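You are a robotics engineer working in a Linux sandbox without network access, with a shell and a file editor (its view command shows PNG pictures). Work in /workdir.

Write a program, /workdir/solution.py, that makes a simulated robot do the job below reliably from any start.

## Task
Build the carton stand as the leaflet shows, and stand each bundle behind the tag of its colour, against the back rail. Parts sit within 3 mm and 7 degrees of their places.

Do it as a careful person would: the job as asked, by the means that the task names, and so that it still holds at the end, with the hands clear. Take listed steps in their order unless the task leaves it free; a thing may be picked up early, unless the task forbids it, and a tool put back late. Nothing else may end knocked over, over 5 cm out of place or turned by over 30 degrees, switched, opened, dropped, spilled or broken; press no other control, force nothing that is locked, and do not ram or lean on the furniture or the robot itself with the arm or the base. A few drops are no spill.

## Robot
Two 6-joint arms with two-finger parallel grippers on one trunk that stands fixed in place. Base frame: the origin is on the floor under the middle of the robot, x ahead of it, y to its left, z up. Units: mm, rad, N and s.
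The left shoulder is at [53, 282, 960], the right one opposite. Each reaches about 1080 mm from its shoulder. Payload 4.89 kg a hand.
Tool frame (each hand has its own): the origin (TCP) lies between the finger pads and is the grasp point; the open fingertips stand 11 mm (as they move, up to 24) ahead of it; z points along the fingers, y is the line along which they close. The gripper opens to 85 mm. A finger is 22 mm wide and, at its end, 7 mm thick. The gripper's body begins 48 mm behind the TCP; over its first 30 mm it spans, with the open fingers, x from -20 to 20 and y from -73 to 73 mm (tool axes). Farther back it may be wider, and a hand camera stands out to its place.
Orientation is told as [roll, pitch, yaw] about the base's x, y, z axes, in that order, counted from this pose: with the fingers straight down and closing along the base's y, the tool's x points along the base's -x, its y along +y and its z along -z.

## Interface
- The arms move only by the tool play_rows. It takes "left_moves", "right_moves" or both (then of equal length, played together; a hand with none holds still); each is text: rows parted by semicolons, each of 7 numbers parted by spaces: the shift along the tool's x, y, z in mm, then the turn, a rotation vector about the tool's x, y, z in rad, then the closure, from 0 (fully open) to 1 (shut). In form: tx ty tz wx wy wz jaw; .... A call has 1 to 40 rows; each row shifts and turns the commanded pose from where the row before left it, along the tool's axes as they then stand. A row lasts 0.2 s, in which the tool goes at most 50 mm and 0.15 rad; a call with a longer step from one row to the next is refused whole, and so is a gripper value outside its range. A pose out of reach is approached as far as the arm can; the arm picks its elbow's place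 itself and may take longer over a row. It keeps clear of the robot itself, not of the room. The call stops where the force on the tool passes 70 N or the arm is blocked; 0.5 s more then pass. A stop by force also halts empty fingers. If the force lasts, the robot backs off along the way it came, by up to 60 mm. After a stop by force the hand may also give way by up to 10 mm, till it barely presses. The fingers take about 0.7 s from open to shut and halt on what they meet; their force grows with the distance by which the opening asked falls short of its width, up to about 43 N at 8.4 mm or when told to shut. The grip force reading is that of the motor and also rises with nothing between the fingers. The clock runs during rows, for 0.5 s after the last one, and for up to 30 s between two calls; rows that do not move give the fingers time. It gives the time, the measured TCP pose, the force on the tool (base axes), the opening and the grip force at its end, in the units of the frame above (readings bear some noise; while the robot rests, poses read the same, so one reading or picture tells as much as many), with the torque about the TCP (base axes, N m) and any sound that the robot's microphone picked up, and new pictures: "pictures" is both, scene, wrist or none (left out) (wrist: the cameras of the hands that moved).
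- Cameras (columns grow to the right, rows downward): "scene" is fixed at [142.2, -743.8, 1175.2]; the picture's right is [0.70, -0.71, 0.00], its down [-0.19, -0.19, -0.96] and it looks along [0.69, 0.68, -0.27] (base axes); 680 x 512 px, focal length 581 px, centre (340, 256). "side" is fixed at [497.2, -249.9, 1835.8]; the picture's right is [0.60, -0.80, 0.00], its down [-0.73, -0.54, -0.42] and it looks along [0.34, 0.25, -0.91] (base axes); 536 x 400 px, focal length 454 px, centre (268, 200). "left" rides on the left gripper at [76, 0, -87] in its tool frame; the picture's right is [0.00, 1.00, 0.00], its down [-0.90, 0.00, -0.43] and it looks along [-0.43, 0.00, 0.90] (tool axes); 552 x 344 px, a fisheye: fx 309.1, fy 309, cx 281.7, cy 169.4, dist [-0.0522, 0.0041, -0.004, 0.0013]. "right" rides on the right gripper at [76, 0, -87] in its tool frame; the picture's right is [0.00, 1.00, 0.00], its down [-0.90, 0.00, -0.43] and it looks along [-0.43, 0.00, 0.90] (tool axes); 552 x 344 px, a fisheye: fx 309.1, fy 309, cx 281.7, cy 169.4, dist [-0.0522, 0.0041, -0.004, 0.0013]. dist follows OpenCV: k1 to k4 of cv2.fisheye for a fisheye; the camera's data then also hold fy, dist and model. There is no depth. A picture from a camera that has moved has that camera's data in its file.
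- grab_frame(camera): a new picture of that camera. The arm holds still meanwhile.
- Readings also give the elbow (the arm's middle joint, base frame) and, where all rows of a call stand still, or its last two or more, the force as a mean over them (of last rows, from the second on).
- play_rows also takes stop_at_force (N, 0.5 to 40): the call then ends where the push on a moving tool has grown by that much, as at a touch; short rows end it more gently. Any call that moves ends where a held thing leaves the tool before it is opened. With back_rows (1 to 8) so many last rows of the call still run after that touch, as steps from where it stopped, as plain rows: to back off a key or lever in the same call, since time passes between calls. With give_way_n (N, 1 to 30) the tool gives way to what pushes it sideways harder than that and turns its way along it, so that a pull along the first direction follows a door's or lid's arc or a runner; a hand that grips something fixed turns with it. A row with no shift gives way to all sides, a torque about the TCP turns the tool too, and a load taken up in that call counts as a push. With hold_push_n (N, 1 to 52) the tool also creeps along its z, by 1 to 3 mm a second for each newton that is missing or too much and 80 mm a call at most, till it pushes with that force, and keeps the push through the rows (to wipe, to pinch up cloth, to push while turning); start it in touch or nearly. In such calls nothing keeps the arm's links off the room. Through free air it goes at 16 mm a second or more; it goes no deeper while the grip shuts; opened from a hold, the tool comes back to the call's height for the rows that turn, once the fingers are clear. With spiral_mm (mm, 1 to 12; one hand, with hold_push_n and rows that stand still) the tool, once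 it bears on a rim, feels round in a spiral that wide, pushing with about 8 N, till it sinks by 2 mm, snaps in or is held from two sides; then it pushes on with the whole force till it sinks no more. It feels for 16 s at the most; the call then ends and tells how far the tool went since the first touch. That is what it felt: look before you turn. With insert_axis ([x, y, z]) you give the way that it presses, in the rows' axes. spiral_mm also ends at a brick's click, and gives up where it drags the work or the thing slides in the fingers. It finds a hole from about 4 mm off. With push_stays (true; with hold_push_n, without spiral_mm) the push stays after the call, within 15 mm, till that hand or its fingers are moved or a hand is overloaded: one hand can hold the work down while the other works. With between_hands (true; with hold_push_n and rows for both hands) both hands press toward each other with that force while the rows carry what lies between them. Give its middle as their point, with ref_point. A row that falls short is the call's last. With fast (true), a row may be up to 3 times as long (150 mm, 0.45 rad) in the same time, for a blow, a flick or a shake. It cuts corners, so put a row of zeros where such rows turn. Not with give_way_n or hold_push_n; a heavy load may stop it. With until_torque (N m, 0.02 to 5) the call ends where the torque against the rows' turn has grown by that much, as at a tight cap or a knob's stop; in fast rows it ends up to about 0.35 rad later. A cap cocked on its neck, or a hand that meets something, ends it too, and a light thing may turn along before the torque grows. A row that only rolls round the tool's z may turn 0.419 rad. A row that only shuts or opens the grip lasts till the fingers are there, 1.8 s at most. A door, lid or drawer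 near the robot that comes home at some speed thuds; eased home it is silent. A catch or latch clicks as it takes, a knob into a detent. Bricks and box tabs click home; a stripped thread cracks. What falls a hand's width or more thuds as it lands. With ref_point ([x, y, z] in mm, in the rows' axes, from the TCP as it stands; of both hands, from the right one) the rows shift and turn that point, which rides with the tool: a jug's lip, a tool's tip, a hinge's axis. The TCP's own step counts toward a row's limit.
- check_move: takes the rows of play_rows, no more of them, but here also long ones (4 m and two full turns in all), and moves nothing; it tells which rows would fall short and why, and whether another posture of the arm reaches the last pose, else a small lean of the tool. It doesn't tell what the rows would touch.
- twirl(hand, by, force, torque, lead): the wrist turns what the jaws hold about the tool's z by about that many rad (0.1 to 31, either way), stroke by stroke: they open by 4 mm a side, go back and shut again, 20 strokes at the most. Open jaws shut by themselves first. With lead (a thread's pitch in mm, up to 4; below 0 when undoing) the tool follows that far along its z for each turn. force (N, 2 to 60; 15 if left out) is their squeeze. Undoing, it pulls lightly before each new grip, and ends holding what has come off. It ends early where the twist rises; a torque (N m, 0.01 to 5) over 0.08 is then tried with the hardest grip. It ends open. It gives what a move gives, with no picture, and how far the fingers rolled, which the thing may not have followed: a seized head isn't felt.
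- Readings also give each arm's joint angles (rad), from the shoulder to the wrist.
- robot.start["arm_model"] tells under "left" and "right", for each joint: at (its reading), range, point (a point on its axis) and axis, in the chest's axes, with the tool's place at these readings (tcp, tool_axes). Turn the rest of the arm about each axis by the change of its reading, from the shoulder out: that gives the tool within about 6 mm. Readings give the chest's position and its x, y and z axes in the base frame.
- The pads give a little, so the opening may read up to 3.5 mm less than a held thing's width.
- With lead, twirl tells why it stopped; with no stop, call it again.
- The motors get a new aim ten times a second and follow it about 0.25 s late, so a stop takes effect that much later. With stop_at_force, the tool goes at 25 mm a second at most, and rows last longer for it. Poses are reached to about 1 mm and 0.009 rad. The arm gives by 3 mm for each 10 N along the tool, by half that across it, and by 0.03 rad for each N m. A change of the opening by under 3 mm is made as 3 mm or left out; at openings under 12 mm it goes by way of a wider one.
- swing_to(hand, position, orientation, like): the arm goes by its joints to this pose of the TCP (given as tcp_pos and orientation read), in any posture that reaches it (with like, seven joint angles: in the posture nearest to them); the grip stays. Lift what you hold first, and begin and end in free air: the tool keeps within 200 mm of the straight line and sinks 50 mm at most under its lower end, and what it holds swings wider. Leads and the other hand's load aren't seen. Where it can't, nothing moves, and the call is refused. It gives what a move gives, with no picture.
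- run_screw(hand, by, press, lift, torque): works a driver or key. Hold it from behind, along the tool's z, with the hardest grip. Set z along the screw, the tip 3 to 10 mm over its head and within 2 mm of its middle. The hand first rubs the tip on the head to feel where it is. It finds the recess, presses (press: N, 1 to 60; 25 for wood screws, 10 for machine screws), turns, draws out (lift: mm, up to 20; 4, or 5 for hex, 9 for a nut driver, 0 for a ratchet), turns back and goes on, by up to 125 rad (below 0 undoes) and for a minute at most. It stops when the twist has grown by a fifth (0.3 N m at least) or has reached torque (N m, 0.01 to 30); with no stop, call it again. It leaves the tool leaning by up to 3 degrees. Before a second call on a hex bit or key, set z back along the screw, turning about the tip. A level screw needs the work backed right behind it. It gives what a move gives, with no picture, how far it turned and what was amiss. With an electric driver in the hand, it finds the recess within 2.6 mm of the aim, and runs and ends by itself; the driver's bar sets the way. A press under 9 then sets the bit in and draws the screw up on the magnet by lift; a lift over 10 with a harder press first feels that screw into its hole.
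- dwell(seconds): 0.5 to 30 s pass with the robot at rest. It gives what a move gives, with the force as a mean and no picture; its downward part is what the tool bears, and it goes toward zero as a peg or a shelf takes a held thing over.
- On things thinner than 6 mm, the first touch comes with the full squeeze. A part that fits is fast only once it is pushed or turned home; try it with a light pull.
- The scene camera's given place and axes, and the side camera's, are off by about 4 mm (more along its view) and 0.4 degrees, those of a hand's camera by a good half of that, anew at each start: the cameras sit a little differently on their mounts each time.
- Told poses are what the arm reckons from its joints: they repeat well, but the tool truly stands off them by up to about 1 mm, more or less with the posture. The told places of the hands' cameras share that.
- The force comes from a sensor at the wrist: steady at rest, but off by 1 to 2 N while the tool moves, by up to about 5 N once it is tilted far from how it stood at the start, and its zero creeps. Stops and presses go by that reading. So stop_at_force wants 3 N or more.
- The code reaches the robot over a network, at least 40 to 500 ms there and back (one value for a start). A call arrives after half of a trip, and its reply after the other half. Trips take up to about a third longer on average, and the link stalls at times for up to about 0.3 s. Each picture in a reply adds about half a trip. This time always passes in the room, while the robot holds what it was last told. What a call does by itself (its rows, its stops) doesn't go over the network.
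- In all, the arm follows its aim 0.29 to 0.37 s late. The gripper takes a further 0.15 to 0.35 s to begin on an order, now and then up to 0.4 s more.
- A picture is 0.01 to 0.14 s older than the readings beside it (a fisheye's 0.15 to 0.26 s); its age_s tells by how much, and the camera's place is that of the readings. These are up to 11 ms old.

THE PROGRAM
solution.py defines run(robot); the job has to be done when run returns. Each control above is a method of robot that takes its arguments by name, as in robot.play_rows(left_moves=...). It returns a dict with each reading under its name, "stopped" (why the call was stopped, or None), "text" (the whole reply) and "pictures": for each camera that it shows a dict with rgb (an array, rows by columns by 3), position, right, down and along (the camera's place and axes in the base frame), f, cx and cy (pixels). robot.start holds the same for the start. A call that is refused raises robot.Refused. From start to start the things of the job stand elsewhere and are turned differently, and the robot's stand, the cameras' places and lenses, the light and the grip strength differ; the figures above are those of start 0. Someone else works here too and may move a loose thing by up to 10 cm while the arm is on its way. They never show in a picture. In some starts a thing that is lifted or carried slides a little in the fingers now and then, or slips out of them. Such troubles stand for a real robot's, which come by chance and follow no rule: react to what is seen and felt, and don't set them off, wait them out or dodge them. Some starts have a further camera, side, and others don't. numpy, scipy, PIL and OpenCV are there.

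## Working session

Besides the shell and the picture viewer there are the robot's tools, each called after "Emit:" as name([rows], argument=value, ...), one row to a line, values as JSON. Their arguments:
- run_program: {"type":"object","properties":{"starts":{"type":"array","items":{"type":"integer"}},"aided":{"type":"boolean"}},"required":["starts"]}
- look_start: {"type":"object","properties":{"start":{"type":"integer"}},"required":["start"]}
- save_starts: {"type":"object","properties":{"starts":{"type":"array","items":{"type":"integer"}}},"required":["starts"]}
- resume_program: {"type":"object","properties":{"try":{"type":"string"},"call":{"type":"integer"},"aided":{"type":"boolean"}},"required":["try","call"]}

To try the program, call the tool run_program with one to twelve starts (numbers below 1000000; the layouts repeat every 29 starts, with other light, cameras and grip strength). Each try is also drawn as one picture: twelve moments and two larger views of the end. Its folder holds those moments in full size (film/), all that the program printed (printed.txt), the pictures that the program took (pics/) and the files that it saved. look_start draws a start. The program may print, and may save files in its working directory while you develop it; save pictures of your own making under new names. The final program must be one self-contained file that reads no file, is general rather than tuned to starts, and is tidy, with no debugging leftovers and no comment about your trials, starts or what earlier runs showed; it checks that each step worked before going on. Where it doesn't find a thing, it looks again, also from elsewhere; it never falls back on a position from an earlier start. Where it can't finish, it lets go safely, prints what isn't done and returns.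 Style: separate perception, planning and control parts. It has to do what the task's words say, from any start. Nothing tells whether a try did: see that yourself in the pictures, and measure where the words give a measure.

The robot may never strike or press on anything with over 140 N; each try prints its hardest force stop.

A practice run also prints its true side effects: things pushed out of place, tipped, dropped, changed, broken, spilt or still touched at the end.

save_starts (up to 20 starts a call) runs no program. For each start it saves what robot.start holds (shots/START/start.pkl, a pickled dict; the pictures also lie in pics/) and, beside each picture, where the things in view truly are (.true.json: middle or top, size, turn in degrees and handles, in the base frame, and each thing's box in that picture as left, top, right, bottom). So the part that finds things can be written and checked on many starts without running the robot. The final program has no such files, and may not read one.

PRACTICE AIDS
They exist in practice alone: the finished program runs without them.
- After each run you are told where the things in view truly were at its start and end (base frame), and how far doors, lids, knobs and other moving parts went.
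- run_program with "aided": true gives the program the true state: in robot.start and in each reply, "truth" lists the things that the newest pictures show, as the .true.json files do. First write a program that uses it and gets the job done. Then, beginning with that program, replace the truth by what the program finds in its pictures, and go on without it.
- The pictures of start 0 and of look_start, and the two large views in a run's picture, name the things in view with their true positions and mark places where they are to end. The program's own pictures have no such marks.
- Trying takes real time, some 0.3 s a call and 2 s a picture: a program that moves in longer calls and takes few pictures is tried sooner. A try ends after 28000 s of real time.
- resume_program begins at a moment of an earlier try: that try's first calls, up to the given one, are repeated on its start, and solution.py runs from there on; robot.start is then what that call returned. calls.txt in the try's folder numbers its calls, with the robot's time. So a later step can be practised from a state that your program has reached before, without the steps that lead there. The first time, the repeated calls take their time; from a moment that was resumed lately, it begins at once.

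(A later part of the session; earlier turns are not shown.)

```bash
cd /workdir; cat src/a_geometry.py; cat src/c_robot.py
```

```text
"""Builds the carton stand as its leaflet shows and stands the four bundles in it.

The parts of the program, in order:
  geometry    poses, boxes, the kit as the leaflet gives it, the arm and the hand
  perception  finds the parts in the hand cameras' pictures and fits their shapes to the edges
  planning    chooses grasps, viewpoints and paths that are in reach and keep clear
  control     plays the planned motions on the robot
  job         takes the leaflet's steps in order and checks each one
Units are mm, rad and N. A pose is a 4 x 4 matrix in the robot's base frame.
"""
import itertools
from collections import namedtuple
from contextlib import suppress
from functools import cached_property, lru_cache

import cv2
import numpy as np
from scipy.ndimage import distance_transform_edt
from scipy.spatial.transform import Rotation

# ======================================================================================
# Geometry
# ======================================================================================

X, Y, Z = np.eye(3)
DEG = np.pi / 180
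HANDS = ("left", "right")


def unit(v):
    return v / (np.linalg.norm(v, axis=-1, keepdims=True) + 1e-12)


def dot(a, b):
    return (a * b).sum(-1)


def turn(rotvec):
    return cv2.Rodrigues(np.asarray(rotvec, float))[0]


def rotvec_of(rotation):
    return Rotation.from_matrix(rotation).as_rotvec()


def pose(position=(0, 0, 0), rotation=np.eye(3)):
    matrix = np.eye(4)
    matrix[:3, :3], matrix[:3, 3] = rotation, position
    return matrix


def inverse(a):
    return pose(-a[:3, :3].T @ a[:3, 3], a[:3, :3].T)


def apply(a, points):
    return np.asarray(points, float) @ a[:3, :3].T + a[:3, 3]


def shifted(a, shift):
    return pose(a[:3, 3] + shift, a[:3, :3])


def nudged(a, twist):
    """The pose shifted by twist[:3] and turned about its own origin by twist[3:]."""
    return pose(a[:3, 3] + twist[:3], turn(twist[3:]) @ a[:3, :3])


def twist_between(a, b):
    return np.r_[b[:3, 3] - a[:3, 3], rotvec_of(b[:3, :3] @ a[:3, :3].T)]


def gap_between(a, b):
    """The distance and the angle between two poses."""
    twist = twist_between(a, b)
    return np.linalg.norm(twist[:3]), np.linalg.norm(twist[3:])


def close(a, b, distance, angle):
    return bool(np.all(np.less(gap_between(a, b), (distance, angle))))


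def between(a, b, share):
    return nudged(a, share * twist_between(a, b))


def frame(y_axis, z_axis):
    """The rotation with this z axis whose y axis lies nearest to the given one."""
    x_axis = unit(np.cross(y_axis, z_axis))
    return np.column_stack([x_axis, np.cross(unit(z_axis), x_axis), unit(z_axis)])


class Boxes:
    """A set of oriented boxes."""

    def __init__(self, centres=(), halves=(), axes=None):
        self.centres = np.array(centres, float).reshape(-1, 3)
        self.halves = np.array(halves, float).reshape(-1, 3)
        self.axes = np.tile(np.eye(3), (len(self.centres), 1, 1)) if axes is None else axes

    @staticmethod
    def spanning(*spans):
        """Boxes along the axes, each given as (x0, x1, y0, y1, z0, z1)."""
        spans = np.array(spans, float).reshape(-1, 3, 2)
        return Boxes(spans.mean(2), abs(spans[..., 1] - spans[..., 0]) / 2)

    @staticmethod
    def bar(a, b, across, width, thickness):
        """One box from a to b, of this width along the direction across."""
        a, b = np.array(a, float), np.array(b, float)
        halves = [thickness / 2, width / 2, np.linalg.norm(b - a) / 2]
        return Boxes((a + b) / 2, halves, frame(across, b - a)[None])

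    @staticmethod
    def joined(sets):
        sets = [Boxes(), *sets]
        return Boxes(*(np.concatenate([getattr(s, name) for s in sets]) for name in ("centres", "halves", "axes")))

    def at(self, where):
        return Boxes(apply(where, self.centres), self.halves, where[:3, :3] @ self.axes)

    def grown(self, by):
        return Boxes(self.centres, self.halves + by, self.axes)

    def only(self, keep):
        return Boxes(self.centres[keep], self.halves[keep], self.axes[keep])

    def corners(self):
        signs = np.array(list(itertools.product((-1, 1), repeat=3)))
        return self.centres[:, None] + (signs * self.halves[:, None]) @ self.axes.transpose(0, 2, 1)

    def extents(self):
        return np.einsum("bij,bj->bi", abs(self.axes), self.halves)

    def hides(self, eye, points):
        """Which points have a box between them and the eye."""
        low, high = np.vstack([points, eye]).min(0), np.vstack([points, eye]).max(0)
        extents = self.extents()
        near = self.only(((self.centres + extents > low) & (self.centres - extents < high)).all(1))
        start = (eye - near.centres)[:, None] @ near.axes
        way = (points - eye) @ near.axes + 1e-9
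        first, second = (-near.halves[:, None] - start) / way, (near.halves[:, None] - start) / way
        enter, leave = np.minimum(first, second).max(2), np.maximum(first, second).min(2)
        return ((enter < leave) & (enter < 1) & (leave > 0)).any(0)

    def distance_to(self, other, enough=25.0):
        """The least gap between these boxes and the other's along a separating axis; below 0 they overlap."""
        apart = abs(self.centres[:, None] - other.centres) - self.extents()[:, None] - other.extents()
        i, j = np.nonzero(apart.max(2, initial=-np.inf) < enough)
        if not len(i):
            return enough
        a, b = self.axes[i].transpose(0, 2, 1), other.axes[j].transpose(0, 2, 1)
        crossed = np.cross(a[:, :, None], b[:, None]).reshape(-1, 9, 3)
        axes = unit(np.concatenate([a, b, crossed], 1) + 1e-6 * Z).transpose(0, 2, 1)
        gaps = (abs((other.centres[j] - self.centres[i])[:, None] @ axes)
                - self.halves[i, None] @ abs(a @ axes) - other.halves[j, None] @ abs(b @ axes))
        return min(enough, gaps.max(2).min())


# ---- The arm and the hand ------------------------------------------------------------

SHOULDERS = {"left": np.array([60.0, 420.0, 960.0]), "right": np.array([60.0, -420.0, 960.0])}
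UPPER_ARM, FOREARM, WRIST_LINK, WRIST_TO_TCP = 425.0, 392.0, 100.0, 242.0
WRIST_INSET, FOREARM_INSET = 134.0, 7.0
FINGERS_DOWN = np.diag([-1.0, 1.0, -1.0])
FULL_GAP = 85.0
CAMERA_ON_TOOL = pose((76, 0, -87), np.column_stack([Y, unit(np.array([-0.902, 0, -0.431])),
                                                     unit(np.array([-0.431, 0, 0.902]))]))

Posture = namedtuple("Posture", "stretch bend roll joints")


def posture(hand, tool):
    """How the arm stands, elbow up, for a pose of its tool.

    stretch is the distance that the upper arm and the forearm span, bend the sine of the middle
    wrist joint, roll the last joint's angle, joints the points from the elbow to the gripper.
    """
    inward = -1.0 if hand == "left" else 1.0
    pointing = tool[:3, 2]
    centre = tool[:3, 3] - WRIST_TO_TCP * pointing - SHOULDERS[hand]
    heading = np.arctan2(centre[1], centre[0]) - inward * np.arcsin(min(1.0, WRIST_INSET / np.hypot(*centre[:2])))
    ahead = np.array([np.cos(heading), np.sin(heading), 0])
    aside = np.array([-ahead[1], ahead[0], 0])
    link = np.array([-pointing[2] * aside[1], pointing[2] * aside[0], pointing[0] * aside[1] - pointing[1] * aside[0]])
    bend = np.linalg.norm(link)
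    link = link / (bend + 1e-9)
    wrist = centre - WRIST_LINK * link
    stretch = np.hypot(wrist @ ahead, wrist[2])
    cosine = (stretch ** 2 + UPPER_ARM ** 2 - FOREARM ** 2) / (2 * stretch * UPPER_ARM)
    rise = np.arctan2(wrist[2], wrist @ ahead) + np.arccos(np.clip(cosine, -1, 1))
    elbow = UPPER_ARM * (np.cos(rise) * ahead + np.sin(rise) * Z) + inward * FOREARM_INSET * aside
    joints = [elbow, wrist - inward * (WRIST_INSET - FOREARM_INSET) * aside, wrist, centre, centre + 130 * pointing]
    roll = np.arctan2(link @ tool[:3, 1], -link @ tool[:3, 0])
    return Posture(stretch, bend, roll, np.array(joints) + SHOULDERS[hand])


def arm_boxes(hand, tool):
    joints = posture(hand, tool).joints
    bars = [Boxes.bar(a - overhang * unit(b - a), b + 40 * unit(b - a), unit(np.cross(b - a, Z + 0.01 * X)), 84, 84)
            for a, b, overhang in zip(joints[:3], joints[1:4], (40, 62, 50))]
    return Boxes.joined(bars + [Boxes.spanning((-38, 38, -38, 38, -300, -160)).at(tool)])


def fingertip(gap):
    """How far the fingertips stand ahead of the TCP at this opening."""
    return 24.3 - 57.5 * (1 - np.sqrt(1 - ((gap / 2 - 5.5) / 57.5) ** 2))


@lru_cache(maxsize=None)
def gripper_boxes(gap):
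    """The gripper in its tool frame, for an opening in whole mm; the last two boxes are the camera's."""
    tip, inner = fingertip(gap), gap / 2
    elbow_y, elbow_z = np.interp(gap, (0, 43, 85), (57, 62, 63)), np.interp(gap, (0, 43, 85), (-65, -77, -90))
    parts = []
    for s in (1, -1):
        parts += [Boxes.spanning((-11, 11, s * inner, s * (inner + 7.5), tip - 38, tip),
                                 (-10, 10, s * (inner + 7.5), s * (inner + 13.5), tip - 41, tip - 5.5),
                                 (-15, 15, s * (inner + 1), s * (inner + 31), tip - 54, tip - 42)),
                  Boxes.bar((0, s * (inner + 26), tip - 47), (0, s * elbow_y, elbow_z), X, 27, 12),
                  Boxes.bar((0, s * (inner + 8), tip - 52), (0, s * 13, -77), X, 39, 13),
                  Boxes.bar((0, s * (elbow_y + 6), elbow_z), (0, s * 30, -84), X, 27, 16)]
    parts += [Boxes.spanning((-19, 19, -26, 26, -103, -49), (-19, 19, -42, 42, -103, -70),
                             (-36, 36, -36, 36, -160, -103), (-55, -31, -19, 19, -121, -84)),
              Boxes.bar((38, 0, -123), (70, 0, -109), Y, 16, 9),
              Boxes([0, 0, -12], [20, 13, 13]).at(CAMERA_ON_TOOL)]
    return Boxes.joined(parts)


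def body_boxes(hand, tool, gap, with_camera=True):
    gripper = gripper_boxes(round(gap))
    gripper = gripper if with_camera else gripper.only(slice(0, -2))
    return Boxes.joined([gripper.at(tool), arm_boxes(hand, tool)])


# in_hand is the part's pose in the tool frame. site lies in the part, between the pads, its y along the closing
# line. A grip that skims is for a thin part that lies flat: the fingertips go down to what it lies on.
Grip = namedtuple("Grip", "in_hand width site skims cost")


class Arm:
    """Where an arm stands, what it holds and how its camera truly sits on it."""

    def __init__(self, hand):
        self.hand, self.tool, self.gap, self.force = hand, None, FULL_GAP, np.zeros(3)
        self.held, self.grip = None, None
        self.lens, self.camera_fix = None, np.eye(4)

    def boxes(self, with_camera=True):
        return body_boxes(self.hand, self.tool, self.gap, with_camera)

    def load(self):
        return self.held.shape.boxes.at(self.grip.in_hand) if self.held else Boxes()


# ---- The scene -----------------------------------------------------------------------

SHUNNED = 5.0  # the cost of going again where something went wrong
NOWHERE = np.outer((1, -1), (np.inf, np.inf))  # the least and the greatest x and y of nothing
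CLUTTER = 55.0  # the height of the small things that lie beside the kit


class Scene:
    """All that is known of the bench: the parts, the arms and the room that is left alone."""

    def __init__(self):
        self.arms = {hand: Arm(hand) for hand in HANDS}
        self.base, self.hoops, self.rail, self.tags, self.bundles = kit_parts()
        self.parts = [self.base, *self.hoops, self.rail, *self.tags, *self.bundles]
        self.level = None  # the height of the board on which the kit stands
        self.spread = NOWHERE  # the least and the greatest x and y of the kit as laid out
        self.taken_stock = False  # whether all parts have been found once
        self.fence = Boxes()
        self.shunned = []  # (hand, pose of its tool) wherever something went wrong

    def other(self, arm):
        return next(other for other in self.arms.values() if other is not arm)

    def holder_of(self, part):
        return next((arm for arm in self.arms.values() if arm.held is part), None)

    def located(self):
        return [part for part in self.parts if part.pose is not None]

    def seated(self):
        return [part for part in self.parts if part.seat is not None]

    def missing(self):
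        return [part for part in self.parts if part.pose is None]

    def solids(self, without=()):
        return Boxes.joined([part.boxes() for part in self.located() if part not in without]
                            + [part.holder for part in self.parts])

    def set_base(self, where):
        self.base.pose = where
        for part in self.seated():
            part.pose = where @ part.seat

    def shun(self, hand, tool):
        self.shunned.append((hand, tool))

    def aversion(self, hand, tool):
        """A cost for a pose of the tool, by how often something went wrong close to it."""
        return SHUNNED * sum(own == hand and close(tool, bad, 12, 8 * DEG) for own, bad in self.shunned)

    def on_bench(self, points):
        """Which points lie over the stretch of the bench that the kit takes up, beside it or before it."""
        (_, right), (back, left) = self.spread + np.outer((-1, 1), (20, 200)) if self.taken_stock else -NOWHERE
        return (points[..., 0] < back) & (points[..., 1] > right) & (points[..., 1] < left)

    def fence_in(self, unsure=False):
        """Leaves the room over the kit free; if unsure where the parts are, only the room over the tallest.

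        Behind the kit the fence leans back, as the leaflet does. It gives way to a part that has fallen off the board.
        """
        unmoved = [boxes for part in self.located() for boxes in (part.holder, part.boxes())[:1 + (part.picked_at is None)]]
        corners = Boxes.joined(unmoved).corners().reshape(-1, 3)[:, :2]
        self.spread = np.array([np.minimum(corners.min(0), self.spread[0]), np.maximum(corners.max(0), self.spread[1])])
        (front, right), (back, left), level = *self.spread, self.level
        corners = self.solids().corners().reshape(-1, 3)
        spans = [(front - 20, back + 10, right - 10, left + 5, 0, level),
                 (0, 2000, -2000, 2000, 0, level + TALLEST if unsure else min(level, corners[:, 2].min() + 0.5))]
        for side, edge in ((1, left), (-1, right)):
            x, y = np.vstack([corners[side * (corners[:, 1] - edge) > 20, :2] * (1, side), (0, side * edge)]).max(0)
            spans += [(0, 2000, side * (y + 90), side * 2000, 0, level + TALLEST),
                      (x + 50, 2000, edge + side * 90, side * 2000, 0, level + CLUTTER)]
        leaflet = Boxes.spanning((0, 300, -2000, 2000, 0, 320)).at(pose((back + 25, 0, level), turn(25 * DEG * Y)))
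        self.fence = Boxes.joined([Boxes.spanning(*spans), leaflet])
```

```bash
cd /workdir; cat dev/drop.py; cat dev/hooks.py; cat dev/mkresume.py; cat dev/replay.py; ls runs | tail -20
```

```text
# ---------------- dev: deliberate drops ----------------
_KINDS=%KINDS%
_play2=Driver.play
def _droplay(self,arm,poses,**o):
    if 'rng' not in _S:
        _S['rng']=rng=np.random.default_rng(int(sum(q['rgb'].sum() for q in self.robot.start['pictures'].values()))%1000003)
        _S['todo']={k:[int(rng.integers(n)),rng.random()<0.15] for k,n in (('hoop',5),('rail',1),('tag',4),('bundle',4)) if k in _KINDS};_S['seen']=[]
    p=arm.held;rng=_S['rng']
    if p and p not in _S['seen']: _S['seen'].append(p)
    if p and p.kind in _S['todo'] and len(poses)>6:
        k,at_lift=_S['todo'][p.kind]
        if [q for q in _S['seen'] if q.kind==p.kind].index(p)==k*(p.kind+'*' not in _KINDS or _S.setdefault('again',0)) and (at_lift or not o):
            del _S['todo'][p.kind]
            if p.kind+'*' in _KINDS: _S['again']=1;_S['todo'][p.kind]=[[q for q in _S['seen'] if q.kind==p.kind].index(p)+1,rng.random()<0.3]
            cut=int(rng.integers(2,len(poses)-2));poses=poses[:cut+3];rows=[]
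            for i,(a,b) in enumerate(zip([self.aims[arm.hand],*poses],poses)):
                st=inverse(a)@b;j=self.jaws[arm.hand] if i<cut else 1-(arm.grip.width+5)/FULL_GAP
                rows.append(" ".join(f"{n:.5f}" for n in (*st[:3,3],*rotvec_of(st[:3,:3]),j)))
            passed=[arm.tool,*poses]
            self.robot.play_rows(**{f"{arm.hand}_moves":";".join(rows)})
            r=self.robot.play_rows(**{f"{arm.hand}_moves":"0 0 0 0 0 0 %f;0 0 0 0 0 0 %f"%((self.jaws[arm.hand],)*2)});_S['n']+=2
            self.read(r);self.aims[arm.hand]=arm.tool
            _log('DROP',p.name,'at',(poses[cut]@arm.grip.in_hand)[:3,3].round(),'gap',arm.gap,loud=True)
            self.check_hold(arm,passed)
            return dict(r,stopped='left the tool')
    return _play2(self,arm,poses,**o)
Driver.play=_droplay
def _found(self,*a):
    for p in self.scene.parts[1:]:
        if p.picked_at is not None and p.seat is None and not self.scene.holder_of(p) and p.pose is not None: _log('FOUND',p.name,p.middle().round(),'up',p.pose[2,:3].round(2),loud=True)
_wrap(Job,'survey',after=_found)


# ---------------- dev hooks ----------------
import time as _t, pickle as _pk, traceback as _tb
np.set_printoptions(precision=2, suppress=True, linewidth=220)
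def _P6(p): return None if p is None else np.r_[p[:3,3],rotvec_of(p[:3,:3])/DEG]
_S={'clock':0,'n':0,'views':0}
_LOG=open('log.txt','w')
def _log(*a,loud=False):
    print('[%3d %5.0fs]'%(_S['n'],_S['clock']),*a,flush=True,file=_LOG)
    if loud: print('[%3d]'%_S['n'],*a,flush=True)
_play=Driver.play
def _dplay(self,arm,poses,**o):
    t0=arm.tool
    try: r=_play(self,arm,poses,**o)
    except Trouble:
        r=_S['last'];_S['n']+=1;_log('   LOST in play',arm.hand,len(poses),'from',t0[:3,3],'at',arm.tool[:3,3],'gap',arm.gap,(r['stopped'] or '')[:70],loud=True);raise
    _S['clock']=r['clock'];_S['n']+=1
    e=twist_between(poses[-1],arm.tool)
    extra=[x for x in r['text'].split('\n') if not x.startswith(('left_','right_','chest','clock','left joints','right joints','stopped')) and x.strip()]
    _log('   play',arm.hand,len(poses),o or '','at',arm.tool[:3,3],'err',np.r_[e[:3],e[3:]/DEG],'F',arm.force,'gap',arm.gap,r[arm.hand+'_grip_force'],(r['stopped'] or '')[:130],extra or '',loud=bool(not o and (r['stopped'] or np.linalg.norm(e[:3])>6)))
    return r
Driver.play=_dplay
_look=Driver.look
def _dlook(self,arm):
    v=_look(self,arm);_S['n']+=1;v.n=_S['n']
    sc=_S['job'].scene
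    _S.setdefault('snaps',{})[v.n]=dict(hand=arm.hand,arms={h:(a.tool,a.gap,a.camera_fix) for h,a in sc.arms.items()},parts={p.name:(p.pose,sc.level,p.seat,(p.holder.centres,p.holder.halves,p.holder.axes)) for p in sc.parts},
        more={p.name:(p.goal,p.picked_at,p.lost_at) for p in sc.parts},held={h:(a.held.name,tuple(a.grip)) for h,a in sc.arms.items() if a.held},spread=sc.spread,stock=sc.taken_stock)
    return v
Driver.look=_dlook
_fit=fit
def fit(views,items,others,reaches,mounts=None):
    r=_fit(views,items,others,reaches,mounts)
    if mounts is not None or (len(items)>1 or r[0].support>0.75) and _S["n"]>3:
        for it,f in list(zip(items,r))[:1]+list(zip(items,r))[1:][-1:]:
            if it.rides: continue
            d=twist_between(it.guess,f.pose)
            _log('   fit',it.shape.kind,it.shape.tint,[getattr(v,'n',0) for v in views],'sup %.2f n %d'%(f.support,f.count),'moved',np.r_[d[:3],d[3:]/DEG],'to',f.pose[:3,3])
    if mounts: _log('mounts',{h:_P6(m) for h,m in mounts.items()})
    return r
def _wrap(cls,name,before=None,after=None):
    f=getattr(cls,name)
    def g(self,*a,**k):
        if before: before(self,*a,**k)
        r=f(self,*a,**k)
        if after: after(self,r,*a,**k)
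        return r
    setattr(cls,name,g)
def _desc(sc,pl):
    if pl is None: return 'NONE'
    kind=type(pl).__name__.upper()
    if kind=='TIP': return 'TIP  %s taker %s cost %.1f touch %s z %s site %s taker z %s room %.1f'%(pl.part.name,pl.hand,pl.cost,pl.arc[0][:3,3].round(),pl.arc[-1][:3,2].round(2),pl.grip.site[:3,3].round(),tool_for(pl.grip,pl.tilted)[:3,2].round(2),pl.access.room)
    t=tool_for(pl.grip,pl.meeting if kind=='PASS' else pl.part.pose if kind=='PICK' else sc.base.pose@pl.drop_off);ps=posture(pl.hand,t)
    return '%-4s %-13s %-5s cost %4.1f site %s w%2d%s tilt %2.0f roll %4.0f str %3.0f room %.1f open %d'%(kind,pl.part.name,pl.hand,getattr(pl,'cost',0),np.round(pl.grip.site[:3,3]),pl.grip.width,' skim'*bool(pl.grip.skims),np.arccos(-t[2,2])/DEG,ps.roll/DEG,ps.stretch,pl.access.room,pl.access.opening)+(' lean %.0f'%(np.arccos(min(1,pl.drop_off[2,2]))/DEG) if kind=='PUT' else ' at %s'%t[:3,3].round())
_next=next_move
def next_move(sc,due):
    t=_t.process_time();pl=_next(sc,due);_log(_desc(sc,pl),'cpu %.1f'%(_t.process_time()-t),loud=pl is None or type(pl) in (Pass,Tip) or pl.grip.cost>5.9);return pl
def _dump(self,*a,**k):
    for p in self.scene.parts: _log('PART',p.name,_P6(p.pose),'seat' if p.seat is not None else '','OK' if p.seat is not None and p.in_place() else '')
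_wrap(Job,'survey',after=_dump)
def _seat(self,r,plan):
    p=plan.part
    if self.scene.holder_of(p): return _log('REPLAN',p.name,loud=True)
    if p.seat is None: return _log('NOT SEATED',p.name,_P6(p.pose),loud=True)
    pl=min(p.places,key=lambda q:sum(gap_between(q,p.seat)));d=twist_between(pl,p.seat)
    _log('SEAT',p.name,np.r_[d[:3],d[3:]/DEG],'base',_P6(self.scene.base.pose),'' if p.in_place() else 'OFF',loud=not p.in_place())
_wrap(Job,'put',after=_seat)
_wrap(Job,'lower',after=lambda self,r,arm,plan,feeling:r or _log('LOWER FAILED',plan.part.name,loud=True))
_wrap(Job,'__init__',after=lambda self,r,*a:_S.update(job=self))
_Tinit=Trouble.__init__
def _tinit(self,*a):
    _Tinit(self,*a);_log('TROUBLE',*a)
Trouble.__init__=_tinit
_run=run
def run(robot):
    try: _run(robot)
    except Exception: _tb.print_exc(file=__import__('sys').stdout)
    finally:
        _pk.dump(_S.get('snaps'),open('snaps.pkl','wb'));_log('END cpu %.0f clock %.0f'%(_t.process_time(),_S['clock']),loud=True)

_read=Driver.read
def _dread(self,reply):
    _S['last']=reply;_read(self,reply)
Driver.read=_dread
"""mkresume.py RUN SNAP [skip]: appends a dev-only state restore to solution.py, for resume_program"""
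from replay import *
import base64
r=Run(sys.argv[1]);d=r.snaps[int(sys.argv[2])]
def plain(x):
    if isinstance(x,np.ndarray): return ('nd',x.tolist())
    if isinstance(x,dict): return {k:plain(v) for k,v in x.items()}
    if isinstance(x,(tuple,list)): return [plain(v) for v in x]
    return x.item() if isinstance(x,np.generic) else x
open('/workdir/solution.py','a').write('''

# ---------------- dev: resume ----------------
def _un(x):
    if isinstance(x,tuple): return np.array(x[1])
    if isinstance(x,dict): return {k:_un(v) for k,v in x.items()}
    return [_un(v) for v in x] if isinstance(x,list) else x
inf=np.inf
_D=_un(%r)
def _restore(self,r,robot):
    sc=self.scene;d=_D;self.calibrated=True
    for h,(t,g,f) in d['arms'].items(): sc.arms[h].camera_fix=f
    for p in sc.parts:
        p.pose,lv,p.seat,h=d['parts'][p.name];p.holder=Boxes(h[0],h[1],h[2].reshape(-1,3,3))
        if p is sc.base: sc.level=lv
        p.goal,p.picked_at,p.lost_at=d['more'][p.name]
    if 'spread' in d: sc.spread=d['spread']
    sc.taken_stock=True;sc.fence_in();self.look_both()
    for p in sc.parts:
        if len(p.holder.centres):
            new=Boxes.spanning(HOLDER_PIECES[p.kind]);c=p.holder.centres.copy();c[:,2]=sc.level+new.halves[0,2];p.holder=Boxes(c,new.halves,p.holder.axes)
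        if p.name==%r:
            if p.picked_at is None: p.picked_at=p.pose
            p.lose()
    if %r:
        sv=self.survey
        def first(): self.survey=sv
        self.survey=first
_wrap(Job,'__init__',after=_restore)
'''%(plain(dict(d,spread=r.scene(int(sys.argv[2])).spread)),__import__('os').environ.get('LOSE'),len(sys.argv)>3))
from util import *
class Run:
    def __init__(s,name):
        s.dir=glob.glob(f'/workdir/runs/{name}*')[0];s.snaps=pickle.load(open(s.dir+'/snaps.pkl','rb'))
    def scene(s,n):
        d=s.snaps[n];sc=Scene()
        for h,(t,g,f) in d['arms'].items(): sc.arms[h].tool,sc.arms[h].gap,sc.arms[h].camera_fix=t,g,f
        for p in sc.parts:
            p.pose,lv,p.seat,h=d['parts'][p.name];p.holder=Boxes(*h)
            if p is sc.base: sc.level=lv
            if 'more' in d: p.goal,p.picked_at,p.lost_at=d['more'][p.name]
        for h,(nm,g) in d.get('held',{}).items(): sc.arms[h].held,sc.arms[h].grip=part(sc,nm),Grip(*g)
        if 'spread' in d: sc.spread,sc.taken_stock=d['spread'],d['stock']
        else:
            full=[k for k in sorted(s.snaps) if all(v[0] is not None for v in s.snaps[k]['parts'].values())]
            if full and full[0]<n: sc.spread,sc.taken_stock=s.scene(full[0]).spread,True
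        if sc.base.pose is not None: sc.fence_in()
        return sc
    def file(s,n):
        fs=sorted(f for f in glob.glob(s.dir+'/pics/*.png') if '/000_' not in f and f.endswith(('left.png','right.png')))
        return fs[len(fs)-len(s.snaps)+sorted(s.snaps).index(n)]
    def view(s,n,fix_from=None):
        sc=s.scene(n);h=s.snaps[n]['hand'];f=s.file(n)
        if fix_from: sc.arms[h].camera_fix=s.snaps[fix_from]['arms'][h][2]
        d=json.load(open(f[:-4]+'.json'));d['rgb']=cv2.imread(f)[...,::-1].copy()
        v=View(d,sc.arms[h],sc);v.n=n;return v
    def show(s,ns,cols=2,scale=1.5,at=None):
        ims=[]
        for n in ns:
            sc=s.scene(at or n);v=s.view(n)
            im=draw(v,[(p.shape,p.pose) for p in sc.located()],Boxes.joined(p.holder for p in sc.parts),s=scale)
            cv2.putText(im,str(n)+v.hand,(4,16),0,.6,(0,255,255),1);ims.append(im)
        tile(ims,cols)
def part(sc,name): return [p for p in sc.parts if p.name==name][0]
if __name__=='__main__':
    r=Run(sys.argv[1]);ns=list(map(int,sys.argv[2:]));r.show(ns,2 if len(ns)<=4 else 3,1.5 if len(ns)<=4 else 1)
044_start96
044_start97
044_start98
044_start99
045_start104
045_start99
046_start99
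047_start99
048_start200
048_start201
048_start203
048_start205
048_start212
048_start216
049_start206
049_start207
049_start208
049_start209
049_start210
049_start241
```

```bash
cd /workdir; d=$(ls -d runs/049*207*); ls $d; grep -v '^ *$' $d/printed.txt | cut -c1-220 | sed -n '1,400p' | grep -n -i -E 'look|drop|found|pick|slip|not' | head -80
```

```text
calls.txt
film
film.png
log.txt
pics
printed.txt
snaps.pkl
solution.py
1:[ 46] DROP hoop 4 at [ 920. -176.  819.] gap 0.0
2:Looking again: the hoop 4 slipped out of the right hand.
3:[ 67] FOUND hoop 4 [ 929. -239.  800.] up [-0. -0. -1.]
4:[ 67] PICK hoop 4        right cost 22.9 site [-45.   0.  56.] w 6 skim tilt 40 roll  -70 str 795 room 2.3 open 24 at [ 884. -215.  797.] cpu 2.5
7:[110] DROP hoop 3 at [ 918. -157.  879.] gap 0.0
8:Looking again: the hoop 3 slipped out of the right hand.
9:[130] FOUND hoop 3 [ 842. -200.  777.] up [ 0.24 -0.96  0.17]
10:[130] PICK hoop 3        right cost 26.5 site [45.  0. 56.] w 6 skim tilt 51 roll   11 str 537 room 5.1 open 17 at [ 817. -165.  811.] cpu 0.2
16:[165] DROP hoop 2 at [918. -81. 816.] gap 0.0
17:Looking again: the hoop 2 slipped out of the left hand.
18:[194] DROP hoop 1 at [907. 205. 819.] gap 0.0
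19:Looking again: the hoop 1 slipped out of the left hand.
20:[215] FOUND hoop 1 [915. 158. 788.] up [-0.01 -1.   -0.  ]
21:[215] PICK hoop 1        left  cost 18.7 site [-45.   0.  56.] w 6 skim tilt 20 roll   85 str 809 room 2.2 open 24 at [960. 150. 814.] cpu 4.4
24:[257] DROP hoop 5 at [910. 165. 819.] gap 0.0
25:Looking again: the hoop 5 slipped out of the left hand.
26:[278] FOUND hoop 5 [976. 148. 775.] up [ 0.34 -0.94 -0.  ]
27:[278] PICK hoop 5        left  cost 25.2 site [45.  0. 56.] w 6 skim tilt 28 roll   37 str 808 room 0.0 open 11 at [959. 118. 814.] cpu 1.7
28:Looking again: the fingers did not get hold of the hoop 5.
29:[299] FOUND hoop 5 [976. 149. 775.] up [ 0.34 -0.94 -0.01]
30:[299] PICK hoop 5        left  cost 25.7 site [45.  0. 40.] w 6 skim tilt 28 roll   37 str 792 room 0.1 open 11 at [947. 130. 814.] cpu 1.9
32:Looking again: the fingers did not get hold of the hoop 5.
33:[319] FOUND hoop 5 [976. 149. 775.] up [ 0.34 -0.94 -0.01]
34:[319] PICK hoop 5        left  cost 25.7 site [45.  0. 56.] w 6 skim tilt 28 roll -145 str 805 room 0.1 open 11 at [959. 118. 814.] cpu 1.7
35:Looking again: the fingers did not get hold of the hoop 5.
36:[339] FOUND hoop 5 [976. 148. 775.] up [ 0.34 -0.94 -0.01]
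37:[339] PICK hoop 5        left  cost 25.9 site [45.  0. 56.] w 6 skim tilt 35 roll   31 str 766 room 0.1 open 11 at [958. 119. 814.] cpu 1.8
38:Looking again: the fingers did not get hold of the hoop 5.
39:[359] FOUND hoop 5 [976. 148. 775.] up [ 0.34 -0.94 -0.01]
40:[359] PICK hoop 5        left  cost 26.2 site [45.  0. 40.] w 6 skim tilt 27 roll -146 str 789 room 0.0 open 11 at [948. 128. 814.] cpu 1.8
41:Looking again: the fingers did not get hold of the hoop 5.
42:[379] FOUND hoop 5 [975. 148. 775.] up [ 0.33 -0.94 -0.01]
43:[379] PICK hoop 5        left  cost 26.5 site [45.  0. 20.] w 6 skim tilt 27 roll   34 str 770 room -0.1 open 11 at [932. 140. 814.] cpu 1.7
44:Looking again: the fingers did not get hold of the hoop 5.
45:[399] FOUND hoop 5 [975. 147. 775.] up [ 0.33 -0.94 -0.01]
46:[399] PICK hoop 5        left  cost 26.6 site [45.  0. 56.] w 6 skim tilt 35 roll -152 str 763 room -0.5 open 11 at [958. 117. 814.] cpu 2.0
47:Looking again: the fingers did not get hold of the hoop 5.
48:Not done: hoop 5, back rail, green tag, blue tag, orange tag, red tag, green bundle, blue bundle, orange bundle, red bundle.
```

```bash
cd /workdir; for s in 206 208 241; do echo == $s; cut -c1-200 runs/049_start$s/printed.txt | head -50; done
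```

```text
== 206
[ 43] DROP hoop 5 at [ 827. -136.  821.] gap 0.0
Looking again: the hoop 5 slipped out of the right hand.
Looking again: not found: green bundle, blue bundle.
Looking again: not found: green bundle, blue bundle.
Looking again: not found: green bundle, blue bundle.
Looking again: not found: green bundle, blue bundle.
Looking again: not found: green bundle, blue bundle.
Looking again: not found: green bundle, blue bundle.
Not done: hoop 1, hoop 2, hoop 3, hoop 4, hoop 5, back rail, green tag, blue tag, orange tag, red tag, green bundle, blue bundle, orange bundle, red bundle.
[407] END cpu 215 clock 1026
== 208
[ 44] DROP hoop 4 at [858. -60. 819.] gap 0.0
Looking again: the hoop 4 slipped out of the right hand.
[ 66] FOUND hoop 4 [ 864. -109.  782.] up [ 0. -1.  0.]
[ 66] PICK hoop 4        right cost 16.3 site [45.  0. 56.] w 6 skim tilt  0 roll  -83 str 710 room 1.7 open 24 at [ 820. -126.  805.] cpu 6.5
[ 72] PASS hoop 4        left  cost  7.1 site [ 0.  0. 83.] w 6 tilt 45 roll  143 str 602 room 8.8 open 24 at [761.  -5. 903.] cpu 1.3
[102] DROP hoop 5 at [ 860. -174.  880.] gap 0.0
Looking again: the hoop 5 slipped out of the right hand.
Looking again: not found: hoop 5.
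[183] FOUND hoop 5 [838. 126. 770.] up [0.11 0.99 0.04]
[192] DROP hoop 1 at [ 849. -174.  872.] gap 0.0
Looking again: the hoop 1 slipped out of the left hand.
[233] FOUND hoop 1 [729. -86. 771.] up [ 0.02 -0.19 -0.98]
[233] FOUND hoop 5 [839. 126. 770.] up [0.13 0.99 0.03]
[233] PICK hoop 1        right cost 24.5 site [45.  0. 20.] w 6 skim tilt 29 roll   10 str 765 room 2.1 open 24 at [ 745. -130.  808.] cpu 2.2
Looking again: the fingers did not get hold of the hoop 1.
Looking again: not found: hoop 1.
Looking again: not found: hoop 1, hoop 5.
Looking again: not found: hoop 1, hoop 5.
Looking again: not found: hoop 5.
Not done: hoop 1, hoop 2, hoop 3, hoop 5, back rail, green tag, blue tag, orange tag, red tag, green bundle, blue bundle, orange bundle, red bundle.
[483] END cpu 243 clock 1187
== 241
[ 43] DROP hoop 5 at [805. 109. 835.] gap 0.0
Looking again: the hoop 5 slipped out of the right hand.
[ 65] FOUND hoop 5 [804. 111. 804.] up [-0.   -0.05  1.  ]
[ 92] DROP hoop 3 at [843.  30. 820.] gap 0.0
Looking again: the hoop 3 slipped out of the right hand.
Looking again: not found: hoop 3.
[174] FOUND hoop 3 [937.  14. 771.] up [0.02 0.95 0.31]
[174] PICK hoop 3        left  cost 35.7 site [-45.   0.  56.] w 6 skim tilt 42 roll -151 str 731 room -0.1 open 11 at [957.  58. 798.] cpu 0.7
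[181] PUT  hoop 3        left  cost  4.6 site [-45.   0.  56.] w 6 skim tilt 30 roll  -22 str 733 room 8.2 open 24 lean 0 cpu 0.0
Looking again: the hoop 3 was not seen in the hand, over the stand.
[194] PUT  hoop 3        left  cost  2.1 site [-45.   0.  56.] w 6 skim tilt 30 roll  -24 str 729 room 8.2 open 24 lean 0 cpu 0.0
Looking again: the hoop 3 was not seen in the hand, over the stand.
[206] PUT  hoop 3        left  cost  2.0 site [-45.   0.  56.] w 6 skim tilt 30 roll  -24 str 728 room 8.2 open 24 lean 0 cpu 0.0
Looking again: the hoop 3 was not seen in the hand, over the stand.
[217] PUT  hoop 3        left  cost  2.0 site [-45.   0.  56.] w 6 skim tilt 30 roll  -24 str 728 room 8.2 open 24 lean 0 cpu 0.0
Looking again: the hoop 3 was not seen in the hand, over the stand.
[228] PUT  hoop 3        left  cost  2.0 site [-45.   0.  56.] w 6 skim tilt 30 roll  -24 str 729 room 8.2 open 24 lean 0 cpu 0.0
Looking again: the hoop 3 was not seen in the hand, over the stand.
[239] PUT  hoop 3        left  cost  2.0 site [-45.   0.  56.] w 6 skim tilt 30 roll  -24 str 729 room 8.2 open 24 lean 0 cpu 0.0
Looking again: the hoop 3 was not seen in the hand, over the stand.
Not done: hoop 1, hoop 2, hoop 3, hoop 4, back rail, green tag, blue tag, orange tag, red tag, green bundle, blue bundle, orange bundle, red bundle.
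[248] END cpu 92 clock 585
```

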